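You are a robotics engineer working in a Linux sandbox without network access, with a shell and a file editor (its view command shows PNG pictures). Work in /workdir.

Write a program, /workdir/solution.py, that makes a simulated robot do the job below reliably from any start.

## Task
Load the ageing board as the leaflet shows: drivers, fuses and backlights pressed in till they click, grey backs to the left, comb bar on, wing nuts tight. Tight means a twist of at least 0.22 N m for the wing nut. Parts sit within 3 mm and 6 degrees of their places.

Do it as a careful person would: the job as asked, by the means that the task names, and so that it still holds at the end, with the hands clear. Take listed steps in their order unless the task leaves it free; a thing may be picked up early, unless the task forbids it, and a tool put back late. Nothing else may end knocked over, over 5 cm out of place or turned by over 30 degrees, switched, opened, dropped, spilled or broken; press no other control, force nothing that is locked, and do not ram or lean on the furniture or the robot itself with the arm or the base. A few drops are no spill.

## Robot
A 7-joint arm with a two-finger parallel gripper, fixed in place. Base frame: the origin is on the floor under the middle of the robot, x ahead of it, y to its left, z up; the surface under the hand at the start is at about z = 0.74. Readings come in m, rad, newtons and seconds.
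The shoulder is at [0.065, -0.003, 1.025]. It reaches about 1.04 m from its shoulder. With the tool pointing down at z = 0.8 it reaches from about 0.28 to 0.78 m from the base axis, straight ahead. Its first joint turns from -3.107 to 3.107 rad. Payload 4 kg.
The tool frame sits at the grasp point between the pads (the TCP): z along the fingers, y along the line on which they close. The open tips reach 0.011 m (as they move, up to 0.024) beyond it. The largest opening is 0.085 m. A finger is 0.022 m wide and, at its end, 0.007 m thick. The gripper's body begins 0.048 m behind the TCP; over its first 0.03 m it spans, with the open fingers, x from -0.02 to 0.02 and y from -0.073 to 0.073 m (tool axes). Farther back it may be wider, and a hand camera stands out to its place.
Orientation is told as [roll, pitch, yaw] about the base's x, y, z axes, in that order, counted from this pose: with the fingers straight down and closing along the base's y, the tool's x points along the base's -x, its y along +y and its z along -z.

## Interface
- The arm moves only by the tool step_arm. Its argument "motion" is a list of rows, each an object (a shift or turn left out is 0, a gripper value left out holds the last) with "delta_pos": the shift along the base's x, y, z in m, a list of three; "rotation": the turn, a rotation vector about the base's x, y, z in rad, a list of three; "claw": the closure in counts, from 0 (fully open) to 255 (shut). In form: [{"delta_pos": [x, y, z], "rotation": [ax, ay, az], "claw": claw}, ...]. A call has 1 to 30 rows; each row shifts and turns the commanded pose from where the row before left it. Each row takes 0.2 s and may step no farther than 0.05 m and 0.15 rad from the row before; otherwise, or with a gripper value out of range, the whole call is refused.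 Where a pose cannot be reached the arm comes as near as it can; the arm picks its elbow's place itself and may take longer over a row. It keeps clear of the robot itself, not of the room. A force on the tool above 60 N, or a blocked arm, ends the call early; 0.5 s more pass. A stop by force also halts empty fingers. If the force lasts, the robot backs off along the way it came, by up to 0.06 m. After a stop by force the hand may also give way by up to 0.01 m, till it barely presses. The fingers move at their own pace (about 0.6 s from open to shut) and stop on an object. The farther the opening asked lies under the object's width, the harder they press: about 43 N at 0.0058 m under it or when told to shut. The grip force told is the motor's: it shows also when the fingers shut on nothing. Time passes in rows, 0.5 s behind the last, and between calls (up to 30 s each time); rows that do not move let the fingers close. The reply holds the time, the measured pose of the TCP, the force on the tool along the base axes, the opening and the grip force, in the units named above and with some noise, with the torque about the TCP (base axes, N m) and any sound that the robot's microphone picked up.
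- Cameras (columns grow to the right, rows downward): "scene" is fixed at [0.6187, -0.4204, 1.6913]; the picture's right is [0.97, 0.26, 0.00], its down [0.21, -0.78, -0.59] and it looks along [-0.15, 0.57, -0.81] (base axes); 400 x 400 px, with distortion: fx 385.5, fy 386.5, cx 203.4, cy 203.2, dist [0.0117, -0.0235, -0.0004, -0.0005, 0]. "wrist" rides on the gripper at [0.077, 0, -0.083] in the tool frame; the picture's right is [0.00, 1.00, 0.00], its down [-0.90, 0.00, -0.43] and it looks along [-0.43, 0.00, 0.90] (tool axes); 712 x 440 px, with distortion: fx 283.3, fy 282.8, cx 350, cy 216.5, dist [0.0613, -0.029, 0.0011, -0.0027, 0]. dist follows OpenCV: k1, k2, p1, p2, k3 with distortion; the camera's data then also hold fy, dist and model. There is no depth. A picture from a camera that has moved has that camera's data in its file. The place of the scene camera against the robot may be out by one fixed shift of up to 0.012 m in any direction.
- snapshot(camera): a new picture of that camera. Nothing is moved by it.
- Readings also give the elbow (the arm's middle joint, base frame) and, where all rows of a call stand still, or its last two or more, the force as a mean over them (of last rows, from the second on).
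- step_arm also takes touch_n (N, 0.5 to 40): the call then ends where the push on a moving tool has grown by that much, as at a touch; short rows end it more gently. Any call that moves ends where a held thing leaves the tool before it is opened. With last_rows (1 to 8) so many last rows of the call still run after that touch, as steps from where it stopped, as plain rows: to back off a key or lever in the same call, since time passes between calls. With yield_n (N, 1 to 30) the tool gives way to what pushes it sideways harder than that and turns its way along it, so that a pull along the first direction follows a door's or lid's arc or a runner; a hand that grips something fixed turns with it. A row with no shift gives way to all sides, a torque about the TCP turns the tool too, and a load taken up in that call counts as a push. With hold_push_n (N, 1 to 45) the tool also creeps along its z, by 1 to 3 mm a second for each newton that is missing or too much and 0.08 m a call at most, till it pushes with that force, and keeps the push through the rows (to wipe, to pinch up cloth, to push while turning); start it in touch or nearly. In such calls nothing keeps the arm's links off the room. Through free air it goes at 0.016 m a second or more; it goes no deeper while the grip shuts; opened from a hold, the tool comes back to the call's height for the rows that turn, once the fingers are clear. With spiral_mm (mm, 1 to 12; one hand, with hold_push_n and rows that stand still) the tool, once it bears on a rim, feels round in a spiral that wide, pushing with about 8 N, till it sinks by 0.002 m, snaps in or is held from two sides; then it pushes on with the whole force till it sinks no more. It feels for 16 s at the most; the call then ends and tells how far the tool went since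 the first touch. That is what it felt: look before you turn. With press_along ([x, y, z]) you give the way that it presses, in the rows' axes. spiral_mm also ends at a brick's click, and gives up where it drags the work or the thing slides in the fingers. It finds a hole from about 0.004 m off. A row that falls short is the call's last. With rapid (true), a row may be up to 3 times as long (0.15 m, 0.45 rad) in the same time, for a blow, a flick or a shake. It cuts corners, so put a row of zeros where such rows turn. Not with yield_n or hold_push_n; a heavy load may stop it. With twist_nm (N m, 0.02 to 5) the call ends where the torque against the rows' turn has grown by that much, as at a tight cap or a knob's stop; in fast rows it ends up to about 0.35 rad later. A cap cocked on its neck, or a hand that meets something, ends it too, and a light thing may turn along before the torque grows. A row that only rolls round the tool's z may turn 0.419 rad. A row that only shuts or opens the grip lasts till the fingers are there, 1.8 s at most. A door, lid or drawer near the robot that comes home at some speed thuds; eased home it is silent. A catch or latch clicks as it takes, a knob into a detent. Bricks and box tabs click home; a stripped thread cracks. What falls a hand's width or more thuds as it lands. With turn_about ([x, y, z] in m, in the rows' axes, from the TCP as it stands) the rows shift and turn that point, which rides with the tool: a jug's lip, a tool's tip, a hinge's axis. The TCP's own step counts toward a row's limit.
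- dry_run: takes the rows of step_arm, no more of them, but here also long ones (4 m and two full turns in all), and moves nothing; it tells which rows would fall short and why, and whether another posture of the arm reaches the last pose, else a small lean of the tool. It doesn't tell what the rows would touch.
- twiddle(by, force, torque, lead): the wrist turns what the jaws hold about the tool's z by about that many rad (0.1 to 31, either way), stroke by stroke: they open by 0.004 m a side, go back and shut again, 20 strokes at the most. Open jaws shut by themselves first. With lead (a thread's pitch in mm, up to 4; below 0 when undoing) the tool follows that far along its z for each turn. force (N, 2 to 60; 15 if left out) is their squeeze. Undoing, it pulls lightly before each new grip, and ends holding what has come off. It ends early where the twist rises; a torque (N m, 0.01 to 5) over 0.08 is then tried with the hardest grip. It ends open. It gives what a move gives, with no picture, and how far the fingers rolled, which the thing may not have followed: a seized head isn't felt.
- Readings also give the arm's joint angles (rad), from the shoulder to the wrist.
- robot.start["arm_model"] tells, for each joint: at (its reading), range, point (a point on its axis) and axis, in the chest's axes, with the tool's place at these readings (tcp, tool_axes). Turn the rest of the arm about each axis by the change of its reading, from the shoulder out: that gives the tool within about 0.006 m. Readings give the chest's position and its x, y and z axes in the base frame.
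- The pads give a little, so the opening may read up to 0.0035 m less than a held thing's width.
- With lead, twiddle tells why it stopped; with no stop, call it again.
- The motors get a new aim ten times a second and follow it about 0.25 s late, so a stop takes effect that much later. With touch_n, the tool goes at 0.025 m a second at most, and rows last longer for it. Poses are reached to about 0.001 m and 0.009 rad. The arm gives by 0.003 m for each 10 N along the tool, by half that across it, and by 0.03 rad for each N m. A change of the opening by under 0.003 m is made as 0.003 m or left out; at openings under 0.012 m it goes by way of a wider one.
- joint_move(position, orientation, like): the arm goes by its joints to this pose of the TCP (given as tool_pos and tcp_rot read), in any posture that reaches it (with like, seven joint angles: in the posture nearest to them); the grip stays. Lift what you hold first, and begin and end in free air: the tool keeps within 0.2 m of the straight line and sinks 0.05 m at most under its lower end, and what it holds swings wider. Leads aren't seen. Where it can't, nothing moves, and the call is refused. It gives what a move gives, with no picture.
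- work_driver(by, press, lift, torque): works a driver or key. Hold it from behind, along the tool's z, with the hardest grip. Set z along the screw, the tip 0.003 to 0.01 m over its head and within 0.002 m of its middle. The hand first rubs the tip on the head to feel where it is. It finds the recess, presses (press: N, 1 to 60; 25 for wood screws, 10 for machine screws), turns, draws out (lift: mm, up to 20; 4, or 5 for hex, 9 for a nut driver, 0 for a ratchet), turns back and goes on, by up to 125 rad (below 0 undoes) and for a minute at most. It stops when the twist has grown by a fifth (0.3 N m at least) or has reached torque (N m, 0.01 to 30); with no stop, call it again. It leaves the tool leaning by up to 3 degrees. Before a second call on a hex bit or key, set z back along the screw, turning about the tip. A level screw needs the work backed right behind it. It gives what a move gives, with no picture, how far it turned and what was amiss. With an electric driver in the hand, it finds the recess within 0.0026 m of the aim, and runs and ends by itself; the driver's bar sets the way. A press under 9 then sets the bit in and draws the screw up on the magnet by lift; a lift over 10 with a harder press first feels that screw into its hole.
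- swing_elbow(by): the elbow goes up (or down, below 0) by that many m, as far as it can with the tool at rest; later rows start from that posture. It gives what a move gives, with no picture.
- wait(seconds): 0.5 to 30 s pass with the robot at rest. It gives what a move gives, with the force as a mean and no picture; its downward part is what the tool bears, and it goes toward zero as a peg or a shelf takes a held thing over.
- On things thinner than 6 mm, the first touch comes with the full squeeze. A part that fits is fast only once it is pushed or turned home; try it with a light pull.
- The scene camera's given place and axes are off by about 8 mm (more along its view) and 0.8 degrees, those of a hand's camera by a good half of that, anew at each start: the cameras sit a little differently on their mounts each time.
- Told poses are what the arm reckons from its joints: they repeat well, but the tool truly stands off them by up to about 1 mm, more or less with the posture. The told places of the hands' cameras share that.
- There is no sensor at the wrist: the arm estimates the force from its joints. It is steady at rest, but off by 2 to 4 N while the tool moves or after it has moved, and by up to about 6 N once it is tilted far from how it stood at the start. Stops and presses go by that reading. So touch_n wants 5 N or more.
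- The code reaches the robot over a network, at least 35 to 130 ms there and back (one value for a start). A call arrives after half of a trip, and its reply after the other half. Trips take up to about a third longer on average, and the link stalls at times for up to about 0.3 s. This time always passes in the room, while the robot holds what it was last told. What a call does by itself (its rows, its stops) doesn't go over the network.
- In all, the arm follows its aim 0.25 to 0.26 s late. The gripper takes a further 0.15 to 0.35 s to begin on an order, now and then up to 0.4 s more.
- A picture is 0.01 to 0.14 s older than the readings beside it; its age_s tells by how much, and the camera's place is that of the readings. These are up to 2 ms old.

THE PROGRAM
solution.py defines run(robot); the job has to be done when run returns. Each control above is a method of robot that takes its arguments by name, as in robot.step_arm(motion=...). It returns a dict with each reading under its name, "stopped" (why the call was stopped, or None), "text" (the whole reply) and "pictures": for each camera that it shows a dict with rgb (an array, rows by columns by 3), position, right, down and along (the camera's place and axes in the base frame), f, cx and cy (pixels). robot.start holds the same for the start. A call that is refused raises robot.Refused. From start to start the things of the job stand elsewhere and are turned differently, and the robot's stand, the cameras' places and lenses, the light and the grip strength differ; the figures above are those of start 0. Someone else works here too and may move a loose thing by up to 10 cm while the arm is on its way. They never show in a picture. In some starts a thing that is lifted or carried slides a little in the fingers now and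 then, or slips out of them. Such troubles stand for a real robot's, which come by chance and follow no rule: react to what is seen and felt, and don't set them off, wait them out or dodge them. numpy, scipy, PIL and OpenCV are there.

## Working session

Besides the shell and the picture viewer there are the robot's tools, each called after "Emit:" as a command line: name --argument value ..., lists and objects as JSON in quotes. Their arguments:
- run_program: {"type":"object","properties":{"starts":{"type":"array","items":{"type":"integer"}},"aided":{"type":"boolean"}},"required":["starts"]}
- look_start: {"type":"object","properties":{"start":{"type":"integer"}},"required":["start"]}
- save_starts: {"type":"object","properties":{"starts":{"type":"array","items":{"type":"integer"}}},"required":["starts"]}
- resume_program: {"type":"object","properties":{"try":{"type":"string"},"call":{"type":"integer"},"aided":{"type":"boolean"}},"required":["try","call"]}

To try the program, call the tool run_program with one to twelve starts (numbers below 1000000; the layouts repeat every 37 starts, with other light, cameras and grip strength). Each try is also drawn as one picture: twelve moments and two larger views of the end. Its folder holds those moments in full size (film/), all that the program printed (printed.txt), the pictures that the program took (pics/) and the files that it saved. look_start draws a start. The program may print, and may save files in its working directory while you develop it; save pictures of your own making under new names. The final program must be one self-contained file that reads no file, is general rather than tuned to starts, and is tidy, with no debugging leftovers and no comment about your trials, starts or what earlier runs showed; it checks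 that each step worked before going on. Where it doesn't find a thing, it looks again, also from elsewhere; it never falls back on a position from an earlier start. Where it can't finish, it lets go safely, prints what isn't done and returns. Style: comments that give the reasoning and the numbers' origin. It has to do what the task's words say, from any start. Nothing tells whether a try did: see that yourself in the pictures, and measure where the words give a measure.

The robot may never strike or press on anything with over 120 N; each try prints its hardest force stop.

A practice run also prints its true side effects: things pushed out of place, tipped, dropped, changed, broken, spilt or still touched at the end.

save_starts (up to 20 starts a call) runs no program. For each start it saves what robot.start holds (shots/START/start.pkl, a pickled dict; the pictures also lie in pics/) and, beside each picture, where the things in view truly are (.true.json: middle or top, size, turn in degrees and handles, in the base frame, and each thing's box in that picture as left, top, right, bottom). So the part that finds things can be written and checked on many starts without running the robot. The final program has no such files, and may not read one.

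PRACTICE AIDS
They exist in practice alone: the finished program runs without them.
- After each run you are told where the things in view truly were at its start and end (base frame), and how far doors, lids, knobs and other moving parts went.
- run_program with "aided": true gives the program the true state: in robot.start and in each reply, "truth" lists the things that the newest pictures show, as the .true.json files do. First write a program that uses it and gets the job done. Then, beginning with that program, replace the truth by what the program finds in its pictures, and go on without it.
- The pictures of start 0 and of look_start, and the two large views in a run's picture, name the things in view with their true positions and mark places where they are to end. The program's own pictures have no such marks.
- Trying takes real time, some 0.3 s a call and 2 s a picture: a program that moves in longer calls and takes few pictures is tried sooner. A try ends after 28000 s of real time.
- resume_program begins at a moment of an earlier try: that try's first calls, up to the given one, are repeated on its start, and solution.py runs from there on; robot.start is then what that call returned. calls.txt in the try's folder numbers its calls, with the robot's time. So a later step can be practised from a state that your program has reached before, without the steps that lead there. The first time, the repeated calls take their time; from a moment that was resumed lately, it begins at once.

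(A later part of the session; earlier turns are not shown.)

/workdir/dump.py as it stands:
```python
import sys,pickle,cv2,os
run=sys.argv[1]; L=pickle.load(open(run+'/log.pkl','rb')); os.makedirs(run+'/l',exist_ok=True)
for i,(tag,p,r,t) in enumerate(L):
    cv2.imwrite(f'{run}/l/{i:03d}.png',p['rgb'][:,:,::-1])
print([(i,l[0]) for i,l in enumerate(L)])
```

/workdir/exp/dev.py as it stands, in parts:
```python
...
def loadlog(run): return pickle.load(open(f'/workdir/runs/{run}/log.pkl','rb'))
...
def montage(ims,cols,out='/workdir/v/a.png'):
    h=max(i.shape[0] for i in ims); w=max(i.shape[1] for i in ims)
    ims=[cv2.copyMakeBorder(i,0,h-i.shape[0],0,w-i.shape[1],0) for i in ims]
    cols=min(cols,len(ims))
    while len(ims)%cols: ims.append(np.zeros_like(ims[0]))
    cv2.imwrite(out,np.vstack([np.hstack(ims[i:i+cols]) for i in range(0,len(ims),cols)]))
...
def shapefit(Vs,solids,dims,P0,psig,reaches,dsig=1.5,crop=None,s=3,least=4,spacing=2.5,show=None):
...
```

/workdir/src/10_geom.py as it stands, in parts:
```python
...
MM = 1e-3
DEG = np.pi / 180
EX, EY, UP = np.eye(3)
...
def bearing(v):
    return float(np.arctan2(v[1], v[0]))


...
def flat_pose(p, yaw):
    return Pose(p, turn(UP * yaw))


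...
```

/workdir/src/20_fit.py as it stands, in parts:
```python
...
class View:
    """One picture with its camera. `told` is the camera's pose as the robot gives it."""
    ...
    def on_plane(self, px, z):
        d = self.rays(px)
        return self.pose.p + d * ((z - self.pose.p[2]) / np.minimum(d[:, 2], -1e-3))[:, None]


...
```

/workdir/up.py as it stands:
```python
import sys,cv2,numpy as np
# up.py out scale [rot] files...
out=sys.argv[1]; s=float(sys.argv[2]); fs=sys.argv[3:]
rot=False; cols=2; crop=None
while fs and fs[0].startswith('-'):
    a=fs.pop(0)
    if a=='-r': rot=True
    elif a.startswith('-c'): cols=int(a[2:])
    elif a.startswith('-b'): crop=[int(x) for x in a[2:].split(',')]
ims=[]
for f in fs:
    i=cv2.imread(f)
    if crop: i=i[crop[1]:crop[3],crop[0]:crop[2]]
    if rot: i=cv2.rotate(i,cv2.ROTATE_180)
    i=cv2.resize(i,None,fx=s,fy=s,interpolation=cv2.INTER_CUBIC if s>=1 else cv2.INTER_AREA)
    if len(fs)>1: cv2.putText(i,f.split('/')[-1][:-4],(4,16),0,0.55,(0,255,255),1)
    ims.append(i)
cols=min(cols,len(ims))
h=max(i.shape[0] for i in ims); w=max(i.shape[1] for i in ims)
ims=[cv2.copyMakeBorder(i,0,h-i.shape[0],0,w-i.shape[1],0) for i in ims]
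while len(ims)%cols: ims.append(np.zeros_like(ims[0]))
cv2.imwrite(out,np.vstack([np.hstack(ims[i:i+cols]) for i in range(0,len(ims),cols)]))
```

Emit:
run_program --starts '[0,5,2,7]' --aided true

```text
start 0: the program ran to its end; ended at 40 s after 28 calls; force stops 0; side effects: none; picture: runs/010_start0/film.png
truly, at the start (base frame, m): blue comb bar middle [0.437, 0.048, 0.747], turned -55.0 degrees; silver spacer tube middle [0.754, 0.097, 0.785], turned -45.0 degrees; silver spacer tube middle [0.811, 0.04, 0.785], turned -45.0 degrees; white plug-in backlight middle [0.282, 0.453, 0.786], turned -45.0 degrees; white plug-in backlight middle [0.291, 0.551, 0.786], turned -45.0 degrees; white plug-in backlight middle [0.277, 0.353, 0.786], turned -45.0 degrees; green plug-in backlight middle [0.185, 0.445, 0.786], turned -45.0 degrees; green plug-in backlight middle [0.383, 0.459, 0.786], turned -45.0 degrees; green plug-in backlight middle [0.236, 0.499, 0.786], turned -45.0 degrees; orange plug-in backlight middle [0.337, 0.505, 0.786], turned -45.0 degrees; orange plug-in backlight middle [0.33, 0.406, 0.786], turned -45.0 degrees; orange plug-in backlight middle [0.231, 0.399, 0.786], turned -45.0 degrees; green driver block middle [0.571, 0.034, 0.747], turned -110.0 degrees; orange driver block middle [0.818, -0.12, 0.747], turned 20.0 degrees; white driver block middle [0.709, 0.126, 0.75], turned -110.0 degrees; purple fuse middle [0.668, 0.032, 0.757], turned -45.0 degrees
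truly, at the end (base frame, m): blue comb bar middle [0.437, 0.048, 0.747], turned -55.0 degrees; silver spacer tube middle [0.754, 0.097, 0.785], turned -45.0 degrees; silver spacer tube middle [0.811, 0.04, 0.785], turned -45.0 degrees; white plug-in backlight middle [0.282, 0.453, 0.786], turned -45.0 degrees; white plug-in backlight middle [0.291, 0.551, 0.786], turned -45.0 degrees; white plug-in backlight middle [0.277, 0.353, 0.786], turned -45.0 degrees; green plug-in backlight middle [0.185, 0.445, 0.786], turned -45.0 degrees; green plug-in backlight middle [0.383, 0.459, 0.786], turned -45.0 degrees; green plug-in backlight middle [0.236, 0.499, 0.786], turned -45.0 degrees; orange plug-in backlight middle [0.337, 0.505, 0.786], turned -45.0 degrees; orange plug-in backlight middle [0.33, 0.406, 0.786], turned -45.0 degrees; orange plug-in backlight middle [0.231, 0.399, 0.786], turned -45.0 degrees; green driver block middle [0.571, 0.034, 0.747], turned -110.0 degrees; orange driver block middle [0.818, -0.12, 0.747], turned 20.0 degrees; white driver block middle [0.709, 0.126, 0.75], turned -110.0 degrees; purple fuse middle [0.668, 0.032, 0.757], turned -45.0 degrees
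  join t=6.8 p=[483.5, 88.0, 1193.6] r=[0.002, 0.213, -2.962] F=[2.8, 2.9, 2.5] T=-0.2 w=85.3 g=0 q [0.3, 0.1, 0.1, 1.3, -0.0, 1.5, -0.0]  
snap 0 high
board 507.1433410644531 250.8953857421875 114.87222290039062 325.92095947265625 -44.91387939453127
-0.3 -0.12 (array([0.18, 0.32, 1.06]), np.float64(11.999999999960584))
  step t=10.0 p=[179.5, 319.6, 1063.8] r=[-0.003, 0.211, -2.083] F=[3.7, 2.2, 1.0] T=0.06 w=85.3 g=0 q   
snap 1 survey
-0.25 0.1 (array([0.36, 0.45, 1.06]), np.float64(11.99999999996958))
  step t=12.6 p=[359.1, 447.1, 1063.1] r=[0.0, 0.206, -2.245] F=[2.0, 1.0, 2.1] T=0.07 w=85.3 g=0 q   
snap 2 survey
0 0.1 (array([0.52, 0.29, 1.06]), np.float64(11.999999999970203))
  step t=14.5 p=[520.2, 289.7, 1063.9] r=[-0.009, 0.204, -2.632] F=[2.5, 1.9, 2.1] T=-0.12 w=85.3 g=0 q   
snap 3 survey
0 -0.12 (array([0.36, 0.14, 1.06]), np.float64(11.99999999996191))
  step t=16.9 p=[362.1, 142.7, 1064.0] r=[-0.002, 0.208, -2.768] F=[3.5, 2.4, 0.0] T=-0.1 w=85.3 g=0 q   
snap 4 survey
0.22 -0.12 (array([0.51, 0.01, 1.06]), np.float64(11.9999999999676))
  step t=18.6 p=[513.2, 8.6, 1063.9] r=[-0.003, 0.204, -3.124] F=[1.5, 1.3, -0.3] T=-0.11 w=85.3 g=0 q   
snap 5 survey
0.22 0.12 (array([0.68, 0.17, 1.06]), np.float64(11.999999999972747))
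  step t=20.8 p=[683.3, 165.2, 1063.3] r=[0.002, 0.21, -2.902] F=[2.2, 0.8, 2.5] T=-0.04 w=85.3 g=0 q   
snap 6 survey
0.42 0.12 (array([0.77, 0.03, 1.06]), np.float64(21.99999999995539))
  step t=22.4 p=[767.6, 34.2, 1054.6] r=[-0.001, 0.381, -3.099] F=[2.2, 2.9, 0.4] T=-0.24 w=85.3 g=0 q   
snap 7 survey
0.42 -0.12 (array([ 0.66, -0.12,  1.06]), np.float64(11.999999999971946))
  step t=24.1 p=[655.0, -118.7, 1064.7] r=[0.002, 0.213, 2.965] F=[1.1, 3.6, 1.0] T=-0.11 w=85.3 g=0 q   
snap 8 survey
  step t=27.6 p=[471.3, 270.8, 1031.2] r=[0.002, 0.262, 2.356] F=[2.8, 1.7, 0.7] T=-0.18 w=85.3 g=0 q   
  step t=29.5 p=[471.2, 271.6, 911.8] r=[0.002, 0.264, 2.356] F=[3.3, 1.3, -0.2] T=-0.15 w=85.3 g=0 q   
snap 9 cal
  step t=32.6 p=[476.9, 219.7, 909.6] r=[-0.004, 0.0, -2.355] F=[2.9, 2.0, 2.6] T=0.03 w=85.3 g=0 q   
snap 10 cal
  step t=35.7 p=[529.0, 215.3, 911.9] r=[0.007, 0.262, -0.784] F=[2.0, -0.2, 2.2] T=0.04 w=85.3 g=0 q   
snap 11 cal
  step t=38.9 p=[439.4, 184.6, 853.9] r=[0.0, 0.436, -2.353] F=[3.6, 2.4, 0.2] T=0.09 w=85.3 g=0 q   
snap 12 cal
  step t=40.1 p=[439.4, 184.4, 954.6] r=[0.0, 0.436, -2.356] F=[2.1, 2.2, -0.1] T=-0.13 w=85.3 g=0 q

start 5: the program ran to its end; ended at 38 s after 28 calls; force stops 0; side effects: none; picture: runs/010_start5/film.png
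truly, at the start (base frame, m): blue comb bar middle [0.336, 0.186, 0.747], turned -51.0 degrees; silver spacer tube middle [0.719, 0.132, 0.785], turned -45.0 degrees; silver spacer tube middle [0.776, 0.076, 0.785], turned -45.0 degrees; white plug-in backlight middle [0.247, 0.489, 0.786], turned -45.0 degrees; white plug-in backlight middle [0.255, 0.586, 0.786], turned -45.0 degrees; white plug-in backlight middle [0.241, 0.388, 0.786], turned -45.0 degrees; green plug-in backlight middle [0.149, 0.48, 0.786], turned -45.0 degrees; green plug-in backlight middle [0.347, 0.494, 0.786], turned -45.0 degrees; green plug-in backlight middle [0.201, 0.535, 0.786], turned -45.0 degrees; orange plug-in backlight middle [0.301, 0.54, 0.786], turned -45.0 degrees; orange plug-in backlight middle [0.294, 0.441, 0.786], turned -45.0 degrees; orange plug-in backlight middle [0.195, 0.434, 0.786], turned -45.0 degrees; green driver block middle [0.335, 0.291, 0.747], turned 34.0 degrees; orange driver block middle [0.809, 0.176, 0.747], turned 167.0 degrees; white driver block middle [0.804, -0.032, 0.747], turned -36.0 degrees; purple fuse middle [0.633, 0.067, 0.757], turned -45.0 degrees
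truly, at the end (base frame, m): blue comb bar middle [0.336, 0.186, 0.747], turned -51.0 degrees; silver spacer tube middle [0.719, 0.132, 0.785], turned -45.0 degrees; silver spacer tube middle [0.776, 0.076, 0.785], turned -45.0 degrees; white plug-in backlight middle [0.247, 0.489, 0.786], turned -45.0 degrees; white plug-in backlight middle [0.255, 0.586, 0.786], turned -45.0 degrees; white plug-in backlight middle [0.241, 0.388, 0.786], turned -45.0 degrees; green plug-in backlight middle [0.149, 0.48, 0.786], turned -45.0 degrees; green plug-in backlight middle [0.347, 0.494, 0.786], turned -45.0 degrees; green plug-in backlight middle [0.201, 0.535, 0.786], turned -45.0 degrees; orange plug-in backlight middle [0.301, 0.54, 0.786], turned -45.0 degrees; orange plug-in backlight middle [0.294, 0.441, 0.786], turned -45.0 degrees; orange plug-in backlight middle [0.195, 0.434, 0.786], turned -45.0 degrees; green driver block middle [0.335, 0.291, 0.747], turned 34.0 degrees; orange driver block middle [0.809, 0.176, 0.747], turned 167.0 degrees; white driver block middle [0.804, -0.032, 0.747], turned -36.0 degrees; purple fuse middle [0.633, 0.067, 0.757], turned -45.0 degrees
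  join t=5.7 p=[483.3, 87.4, 1192.4] r=[-0.002, 0.208, -2.965] F=[0.8, 0.3, 1.1] T=0.0 w=85.3 g=0 q [0.2, 0.1, 0.0, 1.3, -0.0, 1.5, -0.0]  
snap 0 high
board 481.6470947265625 272.27362060546875 113.16062927246094 297.2432861328125 -44.45163726806638
-0.3 -0.12 (array([0.16, 0.34, 1.06]), np.float64(11.999999999960894))
  step t=9.2 p=[157.2, 337.9, 1064.9] r=[0.005, 0.21, -1.997] F=[2.0, 0.5, -0.9] T=-0.03 w=85.3 g=0 q   
snap 1 survey
-0.25 0.1 (array([0.34, 0.47, 1.06]), np.float64(11.999999999969573))
  step t=11.6 p=[334.6, 465.0, 1065.1] r=[0.0, 0.208, -2.196] F=[1.0, 0.1, -0.1] T=-0.13 w=85.3 g=0 q   
snap 2 survey
0 0.1 (array([0.5 , 0.31, 1.06]), np.float64(11.999999999969885))
  step t=14.0 p=[496.2, 310.2, 1064.6] r=[-0.002, 0.207, -2.581] F=[-0.2, 0.8, -0.4] T=0.1 w=85.3 g=0 q   
snap 3 survey
0 -0.12 (array([0.34, 0.16, 1.06]), np.float64(11.999999999961029))
  step t=15.7 p=[336.9, 159.5, 1063.8] r=[-0.005, 0.216, -2.705] F=[0.9, 1.3, 0.6] T=0.05 w=85.3 g=0 q   
snap 4 survey
0.22 -0.12 (array([0.49, 0.03, 1.06]), np.float64(11.999999999966754))
  step t=17.5 p=[490.0, 28.7, 1064.4] r=[0.0, 0.211, -3.084] F=[0.6, 0.5, 0.5] T=-0.09 w=85.3 g=0 q   
snap 5 survey
0.22 0.12 (array([0.66, 0.19, 1.06]), np.float64(11.999999999972369))
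  step t=19.3 p=[660.0, 186.9, 1065.1] r=[0.002, 0.211, -2.868] F=[0.7, 0.4, 0.7] T=-0.05 w=85.3 g=0 q   
snap 6 survey
0.42 0.12 (array([0.74, 0.05, 1.06]), np.float64(21.999999999954753))
  step t=20.9 p=[744.1, 54.5, 1055.4] r=[0.0, 0.38, -3.068] F=[1.6, 0.5, 1.1] T=-0.23 w=85.3 g=0 q   
snap 7 survey
0.42 -0.12 (array([ 0.63, -0.1 ,  1.06]), np.float64(11.999999999971344))
  step t=22.6 p=[632.4, -96.7, 1064.5] r=[0.002, 0.21, 2.99] F=[1.8, 1.0, 0.4] T=-0.02 w=85.3 g=0 q   
snap 8 survey
  step t=26.0 p=[446.2, 292.3, 1031.6] r=[0.0, 0.265, 2.369] F=[0.8, 1.0, -0.4] T=-0.19 w=85.3 g=0 q   
  step t=27.2 p=[446.3, 293.3, 911.1] r=[0.003, 0.263, 2.368] F=[0.8, 0.4, 1.1] T=-0.05 w=85.3 g=0 q   
snap 9 cal
  step t=30.3 p=[452.4, 241.3, 909.1] r=[0.0, 0.002, -2.342] F=[1.5, 1.1, -0.2] T=0.13 w=85.3 g=0 q   
snap 10 cal
  step t=33.3 p=[504.5, 236.0, 911.6] r=[-0.002, 0.263, -0.777] F=[1.3, 0.8, -1.1] T=-0.04 w=85.3 g=0 q   
snap 11 cal
  step t=36.4 p=[414.7, 204.4, 854.3] r=[-0.005, 0.435, -2.351] F=[0.8, 1.5, 0.8] T=-0.07 w=85.3 g=0 q   
snap 12 cal
  step t=37.6 p=[415.2, 203.6, 953.9] r=[0.002, 0.436, -2.346] F=[1.3, 1.7, -0.5] T=-0.09 w=85.3 g=0 q

start 2: the program ran to its end; ended at 45 s after 28 calls; force stops 0; side effects: none; picture: runs/010_start2/film.png
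truly, at the start (base frame, m): blue comb bar middle [0.328, -0.122, 0.747], turned 92.0 degrees; silver spacer tube middle [0.552, -0.315, 0.785], turned -90.0 degrees; silver spacer tube middle [0.552, -0.395, 0.785], turned -90.0 degrees; white plug-in backlight middle [0.47, 0.271, 0.786], turned -90.0 degrees; white plug-in backlight middle [0.545, 0.334, 0.786], turned -90.0 degrees; white plug-in backlight middle [0.395, 0.204, 0.786], turned -90.0 degrees; green plug-in backlight middle [0.395, 0.334, 0.786], turned -90.0 degrees; green plug-in backlight middle [0.545, 0.204, 0.786], turned -90.0 degrees; green plug-in backlight middle [0.47, 0.336, 0.786], turned -90.0 degrees; orange plug-in backlight middle [0.545, 0.269, 0.786], turned -90.0 degrees; orange plug-in backlight middle [0.47, 0.204, 0.786], turned -90.0 degrees; orange plug-in backlight middle [0.395, 0.269, 0.786], turned -90.0 degrees; green driver block middle [0.726, -0.416, 0.747], turned -96.0 degrees; orange driver block middle [0.317, -0.383, 0.747], turned 127.0 degrees; white driver block middle [0.406, -0.193, 0.747], turned -127.0 degrees; purple fuse middle [0.445, -0.3, 0.757], turned -90.0 degrees
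truly, at the end (base frame, m): blue comb bar middle [0.328, -0.122, 0.747], turned 92.0 degrees; silver spacer tube middle [0.552, -0.315, 0.785], turned -90.0 degrees; silver spacer tube middle [0.552, -0.395, 0.785], turned -90.0 degrees; white plug-in backlight middle [0.47, 0.271, 0.786], turned -90.0 degrees; white plug-in backlight middle [0.395, 0.204, 0.786], turned -90.0 degrees; green plug-in backlight middle [0.395, 0.334, 0.786], turned -90.0 degrees; green plug-in backlight middle [0.545, 0.204, 0.786], turned -90.0 degrees; green plug-in backlight middle [0.47, 0.336, 0.786], turned -90.0 degrees; orange plug-in backlight middle [0.545, 0.269, 0.786], turned -90.0 degrees; orange plug-in backlight middle [0.47, 0.204, 0.786], turned -90.0 degrees; orange plug-in backlight middle [0.395, 0.269, 0.786], turned -90.0 degrees; green driver block middle [0.726, -0.416, 0.747], turned -96.0 degrees; orange driver block middle [0.317, -0.383, 0.747], turned 127.0 degrees; white driver block middle [0.406, -0.193, 0.747], turned -127.0 degrees; purple fuse middle [0.445, -0.3, 0.757], turned -90.0 degrees; purple fuse middle [0.445, -0.355, 0.757], turned -90.0 degrees
  join t=7.8 p=[483.3, 87.9, 1192.6] r=[0.004, 0.212, -2.958] F=[0.5, -0.7, 1.1] T=0.08 w=85.1 g=0 q [0.1, 0.1, -0.1, 1.3, 0.0, 1.5, -0.0]  
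snap 0 high
board 491.52032470703125 -45.3486328125 301.5533752441406 115.76775360107422 -90.10640716552737
-0.3 -0.12 (array([0.32, 0.22, 1.06]), np.float64(11.999999999961744))
  step t=9.8 p=[318.0, 218.3, 1064.5] r=[-0.002, 0.204, -2.545] F=[0.6, 0.0, 0.8] T=0.06 w=85.1 g=0 q   
snap 1 survey
-0.25 0.1 (array([0.53, 0.18, 1.06]), np.float64(11.999999999969186))
  step t=12.4 p=[529.9, 183.8, 1064.4] r=[-0.002, 0.206, -2.813] F=[-1.1, -0.6, 1.3] T=0.09 w=85.1 g=0 q   
snap 2 survey
0 0.1 (array([ 0.53, -0.04,  1.06]), np.float64(11.999999999968123))
  step t=14.8 p=[526.4, -39.5, 1064.3] r=[0.0, 0.206, 3.065] F=[-1.4, 0.7, 1.9] T=0.04 w=85.1 g=0 q   
snap 3 survey
0 -0.12 (array([ 0.31, -0.04,  1.06]), np.float64(11.999999999956286))
  step t=17.2 p=[307.4, -37.9, 1064.9] r=[-0.004, 0.211, 3.019] F=[-0.4, 0.7, 0.0] T=0.01 w=85.1 g=0 q   
snap 4 survey
0.22 -0.12 (array([ 0.32, -0.23,  1.06]), np.float64(11.99999999996204))
  step t=19.7 p=[318.4, -226.1, 1064.1] r=[-0.005, 0.209, 2.52] F=[-0.4, -1.1, 0.8] T=0.15 w=85.1 g=0 q   
snap 5 survey
0.22 0.12 (array([ 0.55, -0.24,  1.06]), np.float64(11.999999999970338))
  step t=22.3 p=[551.1, -240.8, 1064.7] r=[-0.005, 0.211, 2.73] F=[-0.5, 1.3, 1.5] T=0.03 w=85.1 g=0 q   
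snap 6 survey
0.42 0.12 (array([ 0.56, -0.43,  1.06]), np.float64(11.999999999972724))
  step t=24.7 p=[559.8, -425.9, 1065.9] r=[-0.002, 0.213, 2.494] F=[-1.4, -0.1, 1.2] T=-0.1 w=85.1 g=0 q   
snap 7 survey
0.42 -0.12 (array([ 0.33, -0.41,  1.06]), np.float64(11.999999999968173))
  step t=27.5 p=[329.3, -414.1, 1063.7] r=[0.002, 0.211, 2.246] F=[-0.3, -0.2, 0.3] T=0.01 w=85.1 g=0 q   
snap 8 survey
  step t=31.1 p=[481.5, -6.5, 1030.6] r=[-0.002, 0.26, 1.567] F=[-0.8, 0.5, 0.8] T=-0.01 w=85.1 g=0 q   
  step t=33.0 p=[481.8, -4.4, 911.9] r=[-0.002, 0.262, 1.567] F=[0.6, -0.6, -0.5] T=-0.09 w=85.1 g=0 q   
snap 9 cal
  step t=36.1 p=[449.3, -45.0, 907.8] r=[0.0, 0.0, -3.141] F=[0.1, -0.5, 0.1] T=0.05 w=85.1 g=0 q   
snap 10 cal
  step t=39.3 p=[481.5, -86.1, 911.0] r=[0.002, 0.26, -1.576] F=[-1.0, -0.1, 0.2] T=-0.02 w=85.1 g=0 q   
snap 11 cal
  step t=42.3 p=[397.5, -45.8, 853.7] r=[-0.004, 0.436, 3.133] F=[-0.7, 0.4, 2.2] T=0.15 w=85.1 g=0 q   
snap 12 cal
  step t=45.4 p=[397.7, -45.1, 952.7] r=[0.0, 0.435, 3.138] F=[-0.2, 0.0, 1.4] T=0.07 w=85.1 g=0 q

start 7: the program ran to its end; ended at 45 s after 28 calls; force stops 0; side effects: none; picture: runs/010_start7/film.png
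truly, at the start (base frame, m): blue comb bar middle [0.422, 0.124, 0.747], turned 140.0 degrees; silver spacer tube middle [0.79, 0.062, 0.785], turned -45.0 degrees; silver spacer tube middle [0.846, 0.005, 0.785], turned -45.0 degrees; white plug-in backlight middle [0.317, 0.418, 0.786], turned -45.0 degrees; white plug-in backlight middle [0.326, 0.515, 0.786], turned -45.0 degrees; white plug-in backlight middle [0.312, 0.317, 0.786], turned -45.0 degrees; green plug-in backlight middle [0.22, 0.409, 0.786], turned -45.0 degrees; green plug-in backlight middle [0.418, 0.423, 0.786], turned -45.0 degrees; green plug-in backlight middle [0.271, 0.464, 0.786], turned -45.0 degrees; orange plug-in backlight middle [0.372, 0.469, 0.786], turned -45.0 degrees; orange plug-in backlight middle [0.365, 0.37, 0.786], turned -45.0 degrees; orange plug-in backlight middle [0.266, 0.363, 0.786], turned -45.0 degrees; green driver block middle [0.682, -0.154, 0.747], turned 26.0 degrees; orange driver block middle [0.556, -0.022, 0.747], turned -18.0 degrees; white driver block middle [0.568, 0.057, 0.747], turned -40.0 degrees; purple fuse middle [0.703, -0.004, 0.757], turned -45.0 degrees
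truly, at the end (base frame, m): blue comb bar middle [0.422, 0.124, 0.747], turned 140.0 degrees; silver spacer tube middle [0.79, 0.062, 0.785], turned -45.0 degrees; silver spacer tube middle [0.846, 0.005, 0.785], turned -45.0 degrees; white plug-in backlight middle [0.317, 0.418, 0.786], turned -45.0 degrees; white plug-in backlight middle [0.326, 0.515, 0.786], turned -45.0 degrees; white plug-in backlight middle [0.312, 0.317, 0.786], turned -45.0 degrees; green plug-in backlight middle [0.22, 0.409, 0.786], turned -45.0 degrees; green plug-in backlight middle [0.418, 0.423, 0.786], turned -45.0 degrees; orange plug-in backlight middle [0.372, 0.469, 0.786], turned -45.0 degrees; orange plug-in backlight middle [0.365, 0.37, 0.786], turned -45.0 degrees; orange plug-in backlight middle [0.266, 0.363, 0.786], turned -45.0 degrees; green driver block middle [0.682, -0.154, 0.747], turned 26.0 degrees; orange driver block middle [0.556, -0.022, 0.747], turned -18.0 degrees; white driver block middle [0.568, 0.057, 0.747], turned -40.0 degrees; purple fuse middle [0.703, -0.004, 0.757], turned -45.0 degrees; purple fuse middle [0.742, -0.043, 0.757], turned -45.0 degrees
  join t=7.9 p=[483.5, 87.6, 1192.9] r=[0.004, 0.209, -2.96] F=[0.2, -0.4, -1.0] T=-0.17 w=85.1 g=0 q [0.2, 0.1, 0.0, 1.3, 0.0, 1.5, -0.0]  
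snap 0 high
board 572.4198608398438 226.21865844726562 114.7397689819336 306.76171875 -36.36800765991208
-0.3 -0.12 (array([0.22, 0.26, 1.06]), np.float64(11.999999999958536))
  step t=11.1 p=[218.2, 257.8, 1063.9] r=[-0.005, 0.209, -2.276] F=[-2.3, -1.1, -1.1] T=-0.24 w=85.1 g=0 q   
snap 1 survey
-0.25 0.1 (array([0.39, 0.41, 1.06]), np.float64(11.99999999996919))
  step t=13.1 p=[386.4, 407.2, 1063.5] r=[-0.006, 0.209, -2.332] F=[-0.4, -0.1, -0.5] T=-0.17 w=85.1 g=0 q   
snap 2 survey
0 0.1 (array([0.57, 0.28, 1.06]), np.float64(11.999999999971262))
  step t=15.8 p=[572.0, 279.0, 1064.3] r=[0.002, 0.213, -2.688] F=[0.7, -0.4, -1.6] T=-0.16 w=85.1 g=0 q   
snap 3 survey
0 -0.12 (array([0.44, 0.11, 1.06]), np.float64(11.999999999965173))
  step t=18.4 p=[439.1, 113.8, 1064.2] r=[-0.002, 0.21, -2.889] F=[-1.3, -0.5, -1.6] T=-0.08 w=85.1 g=0 q   
snap 4 survey
0.22 -0.12 (array([ 0.61, -0.  ,  1.06]), np.float64(11.99999999997066))
  step t=20.9 p=[613.0, 0.1, 1064.1] r=[-0.002, 0.213, 3.14] F=[-1.5, -0.6, -2.2] T=-0.14 w=85.1 g=0 q   
snap 5 survey
0.22 0.12 (array([0.7 , 0.16, 1.06]), np.float64(21.999999999954003))
  step t=23.0 p=[702.1, 165.9, 1055.0] r=[-0.002, 0.384, -2.911] F=[-0.5, -0.8, -3.0] T=-0.08 w=85.1 g=0 q   
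snap 6 survey
0.42 0.12 (array([0.8 , 0.06, 1.05]), np.float64(31.99999999994175))
  step t=24.6 p=[800.3, 59.8, 1051.0] r=[-0.002, 0.551, -3.063] F=[-1.5, 0.6, -2.1] T=-0.03 w=85.1 g=0 q   
snap 7 survey
0.42 -0.12 (array([ 0.72, -0.1 ,  1.06]), np.float64(21.999999999954152))
  step t=27.1 p=[719.8, -102.0, 1054.8] r=[0.0, 0.382, 3.003] F=[-0.5, 0.6, -0.7] T=0.09 w=85.1 g=0 q   
snap 8 survey
  step t=30.5 p=[534.2, 241.4, 1031.3] r=[0.005, 0.264, 2.505] F=[0.4, 2.9, -0.6] T=-0.12 w=85.1 g=0 q   
  step t=32.6 p=[534.6, 242.0, 912.3] r=[0.005, 0.264, 2.505] F=[0.1, 0.9, -1.9] T=-0.05 w=85.1 g=0 q   
snap 9 cal
  step t=35.8 p=[547.1, 192.2, 908.0] r=[0.002, 0.002, -2.206] F=[0.5, 1.8, -0.6] T=-0.14 w=85.1 g=0 q   
snap 10 cal
  step t=39.0 p=[599.1, 194.3, 911.9] r=[-0.004, 0.265, -0.635] F=[0.7, 0.1, -0.3] T=-0.16 w=85.1 g=0 q   
snap 11 cal
  step t=42.3 p=[516.1, 149.1, 853.4] r=[-0.004, 0.436, -2.209] F=[-0.9, 0.1, -2.7] T=-0.16 w=85.1 g=0 q   
snap 12 cal
  step t=44.5 p=[515.6, 150.0, 953.4] r=[-0.001, 0.435, -2.206] F=[-0.2, 0.2, -0.8] T=-0.17 w=85.1 g=0 q
```

```bash
cd /workdir
python3 dump.py runs/010_start7 >/dev/null; python3 dump.py runs/010_start5 > /dev/null; python3 up.py v/a.png 0.66 -c3 runs/010_start7/l/0{00,02,03,05,06,07}.png runs/010_start5/l/0{03,06,11}.png; python3 - <<'E'
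exec(open('/workdir/exp/dev.py').read())
for s in (0,5,2,7):
    L=loadlog(f'010_start{s}'); o=[]
    for l in L:
        c=cv2.GaussianBlur(l[1]['rgb'].astype('f4'),(0,0),1.2); r,g,b=c.transpose(2,0,1)
        o.append((np.median(c[(g>1.5*r)&(g>30)&(b>0.72*g)],axis=0).round().astype(int).tolist(),int(c[400:430,60:100].mean())))
    print(s,o)
E
```

```text
0 [([49, 103, 95], 28), ([58, 121, 112], 33), ([54, 113, 105], 33), ([51, 106, 98], 30), ([50, 104, 97], 25), ([48, 100, 92], 29), ([51, 106, 98], 30), ([45, 105, 96], 32), ([46, 106, 98], 27), ([49, 99, 92], 29), ([52, 99, 93], 28), ([47, 96, 89], 26), ([51, 104, 96], 30)]
5 [([27, 61, 57], 23), ([28, 63, 59], 21), ([26, 61, 56], 20), ([30, 67, 62], 25), ([28, 62, 58], 22), ([24, 56, 52], 20), ([29, 63, 58], 24), ([21, 56, 51], 22), ([23, 58, 54], 20), ([29, 63, 59], 27), ([29, 59, 55], 19), ([23, 55, 51], 23), ([27, 60, 56], 23)]
2 [([46, 108, 104], 43), ([42, 99, 97], 34), ([43, 99, 96], 35), ([44, 102, 99], 40), ([49, 109, 106], 41), ([42, 96, 93], 37), ([44, 98, 95], 41), ([39, 98, 96], 40), ([36, 91, 88], 35), ([40, 91, 89], 38), ([49, 100, 97], 35), ([38, 87, 85], 40), ([44, 97, 95], 39)]
7 [([57, 107, 91], 33), ([60, 114, 96], 38), ([56, 107, 90], 39), ([55, 99, 85], 34), ([54, 101, 86], 28), ([52, 97, 82], 34), ([49, 98, 82], 32), ([47, 97, 82], 35), ([43, 91, 76], 26), ([47, 92, 78], 37), ([53, 98, 83], 34), ([45, 91, 77], 28), ([45, 89, 75], 36)]
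```

View /workdir/v/a.png

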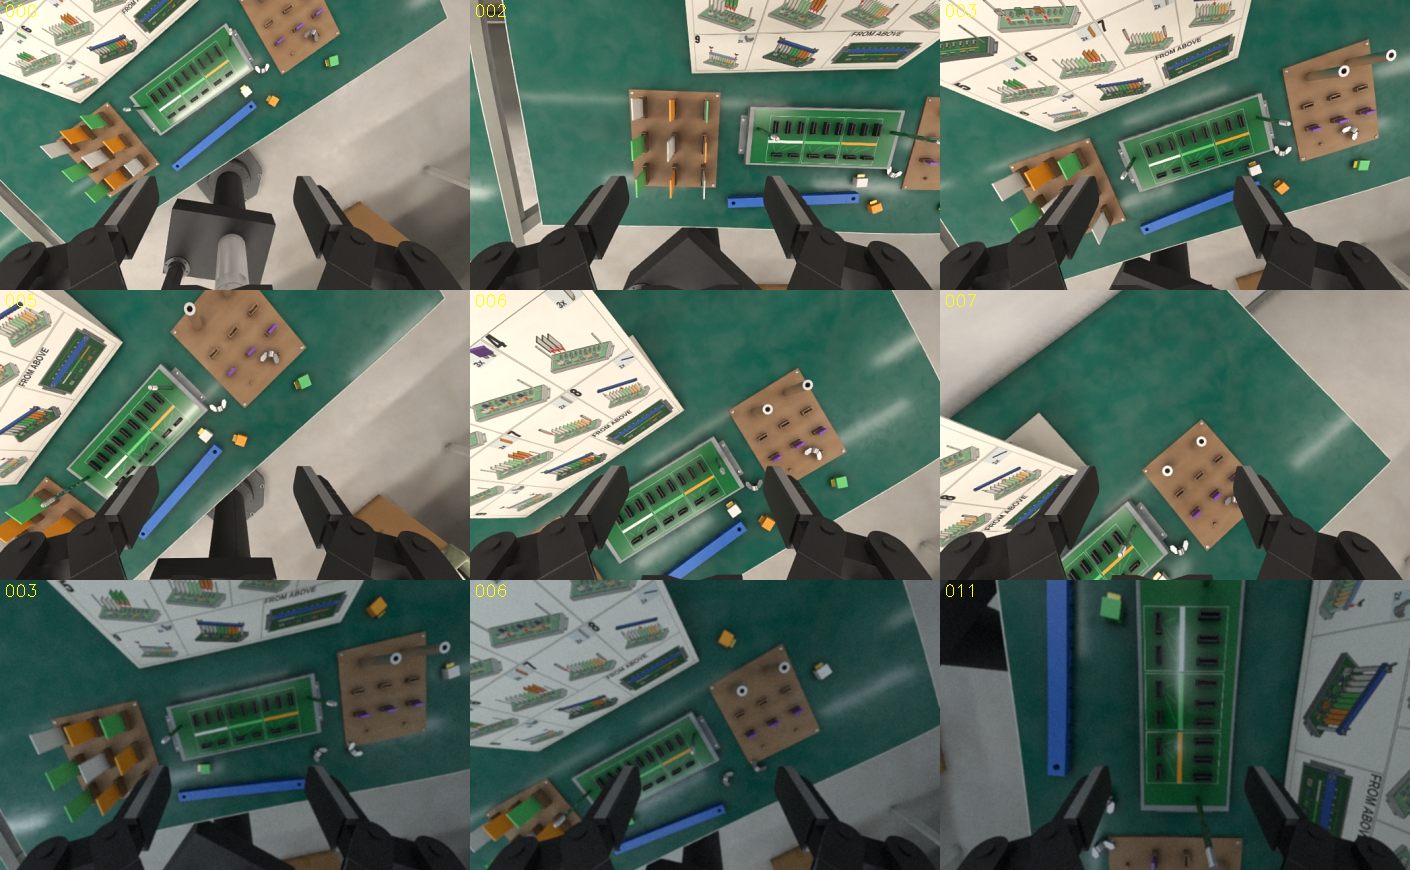

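```bash
cd /workdir && cat > exp/leaf.py <<'E'
exec(open('/workdir/exp/dev.py').read())
L=loadlog('010_start7'); Vs=[View(l[1]) for l in L]
for v in Vs: v.hidden[262:,:265]=True; v.hidden[262:,455:]=True; v.hidden[420:]=True
a,b=Vs[2].on_plane(np.array([[(692-470)/.66,72/.66],[(900-470)/.66,70/.66]]),0.745); print(a,b)
c=Vs[5].on_plane(np.array([[122/.66,(342-290)/.66]]),0.745)[0]; print(c,np.linalg.norm(c-a),bearing(c-a)/DEG)
def leaf(d):
    t=d.t*DEG
    return [(np.array([[x,y,z] for x in(-d.w,d.w) for y,z in((0,d.z0),(d.h*np.cos(t),d.z0+d.h*np.sin(t)))])*MM,np.array([.6,.2,.2]),'face')]
P=flat_pose((a+c)/2-UP*0.005,bearing(c-a))
for t,h in((45,350),):
  ims,P2=shapefit(Vs[:9],leaf,dict(w=np.linalg.norm(c-a)*500,t=t,h=h,z0=4),P,[1e-2,1e-2,1e-4,1e-4,1e-4,0.05],(40,30,20,20,12,8,5,3,2),dsig=30,s=1,show=[0,2,3,6],spacing=4,least=8)
montage(ims,2)
E
python3 exp/leaf.py; python3 up.py v/b.png 1 -c3 shots/7/pics/000_scene.png shots/6/pics/000_scene.png shots/2/pics/000_scene.png;  python3 - <<'E'
import cv2,numpy as np
a=cv2.imread('/workdir/v/a.png'); b=cv2.imread('/workdir/v/b.png'); b=cv2.copyMakeBorder(b,0,0,0,a.shape[1]-b.shape[1],0); cv2.imwrite('/workdir/v/a.png',np.vstack([a,b]))
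E
```

```text
[0.448 0.501 0.745] [0.757 0.21  0.745]
[0.76  0.218 0.745] 0.42115709321239786 -42.22551765221191
share 0.92 [603.364 359.657 740.   ] eul [-42.526  -0.001   0.   ] {'w': 211.29, 't': 59.75, 'h': 349.93, 'z0': 5.39}
```

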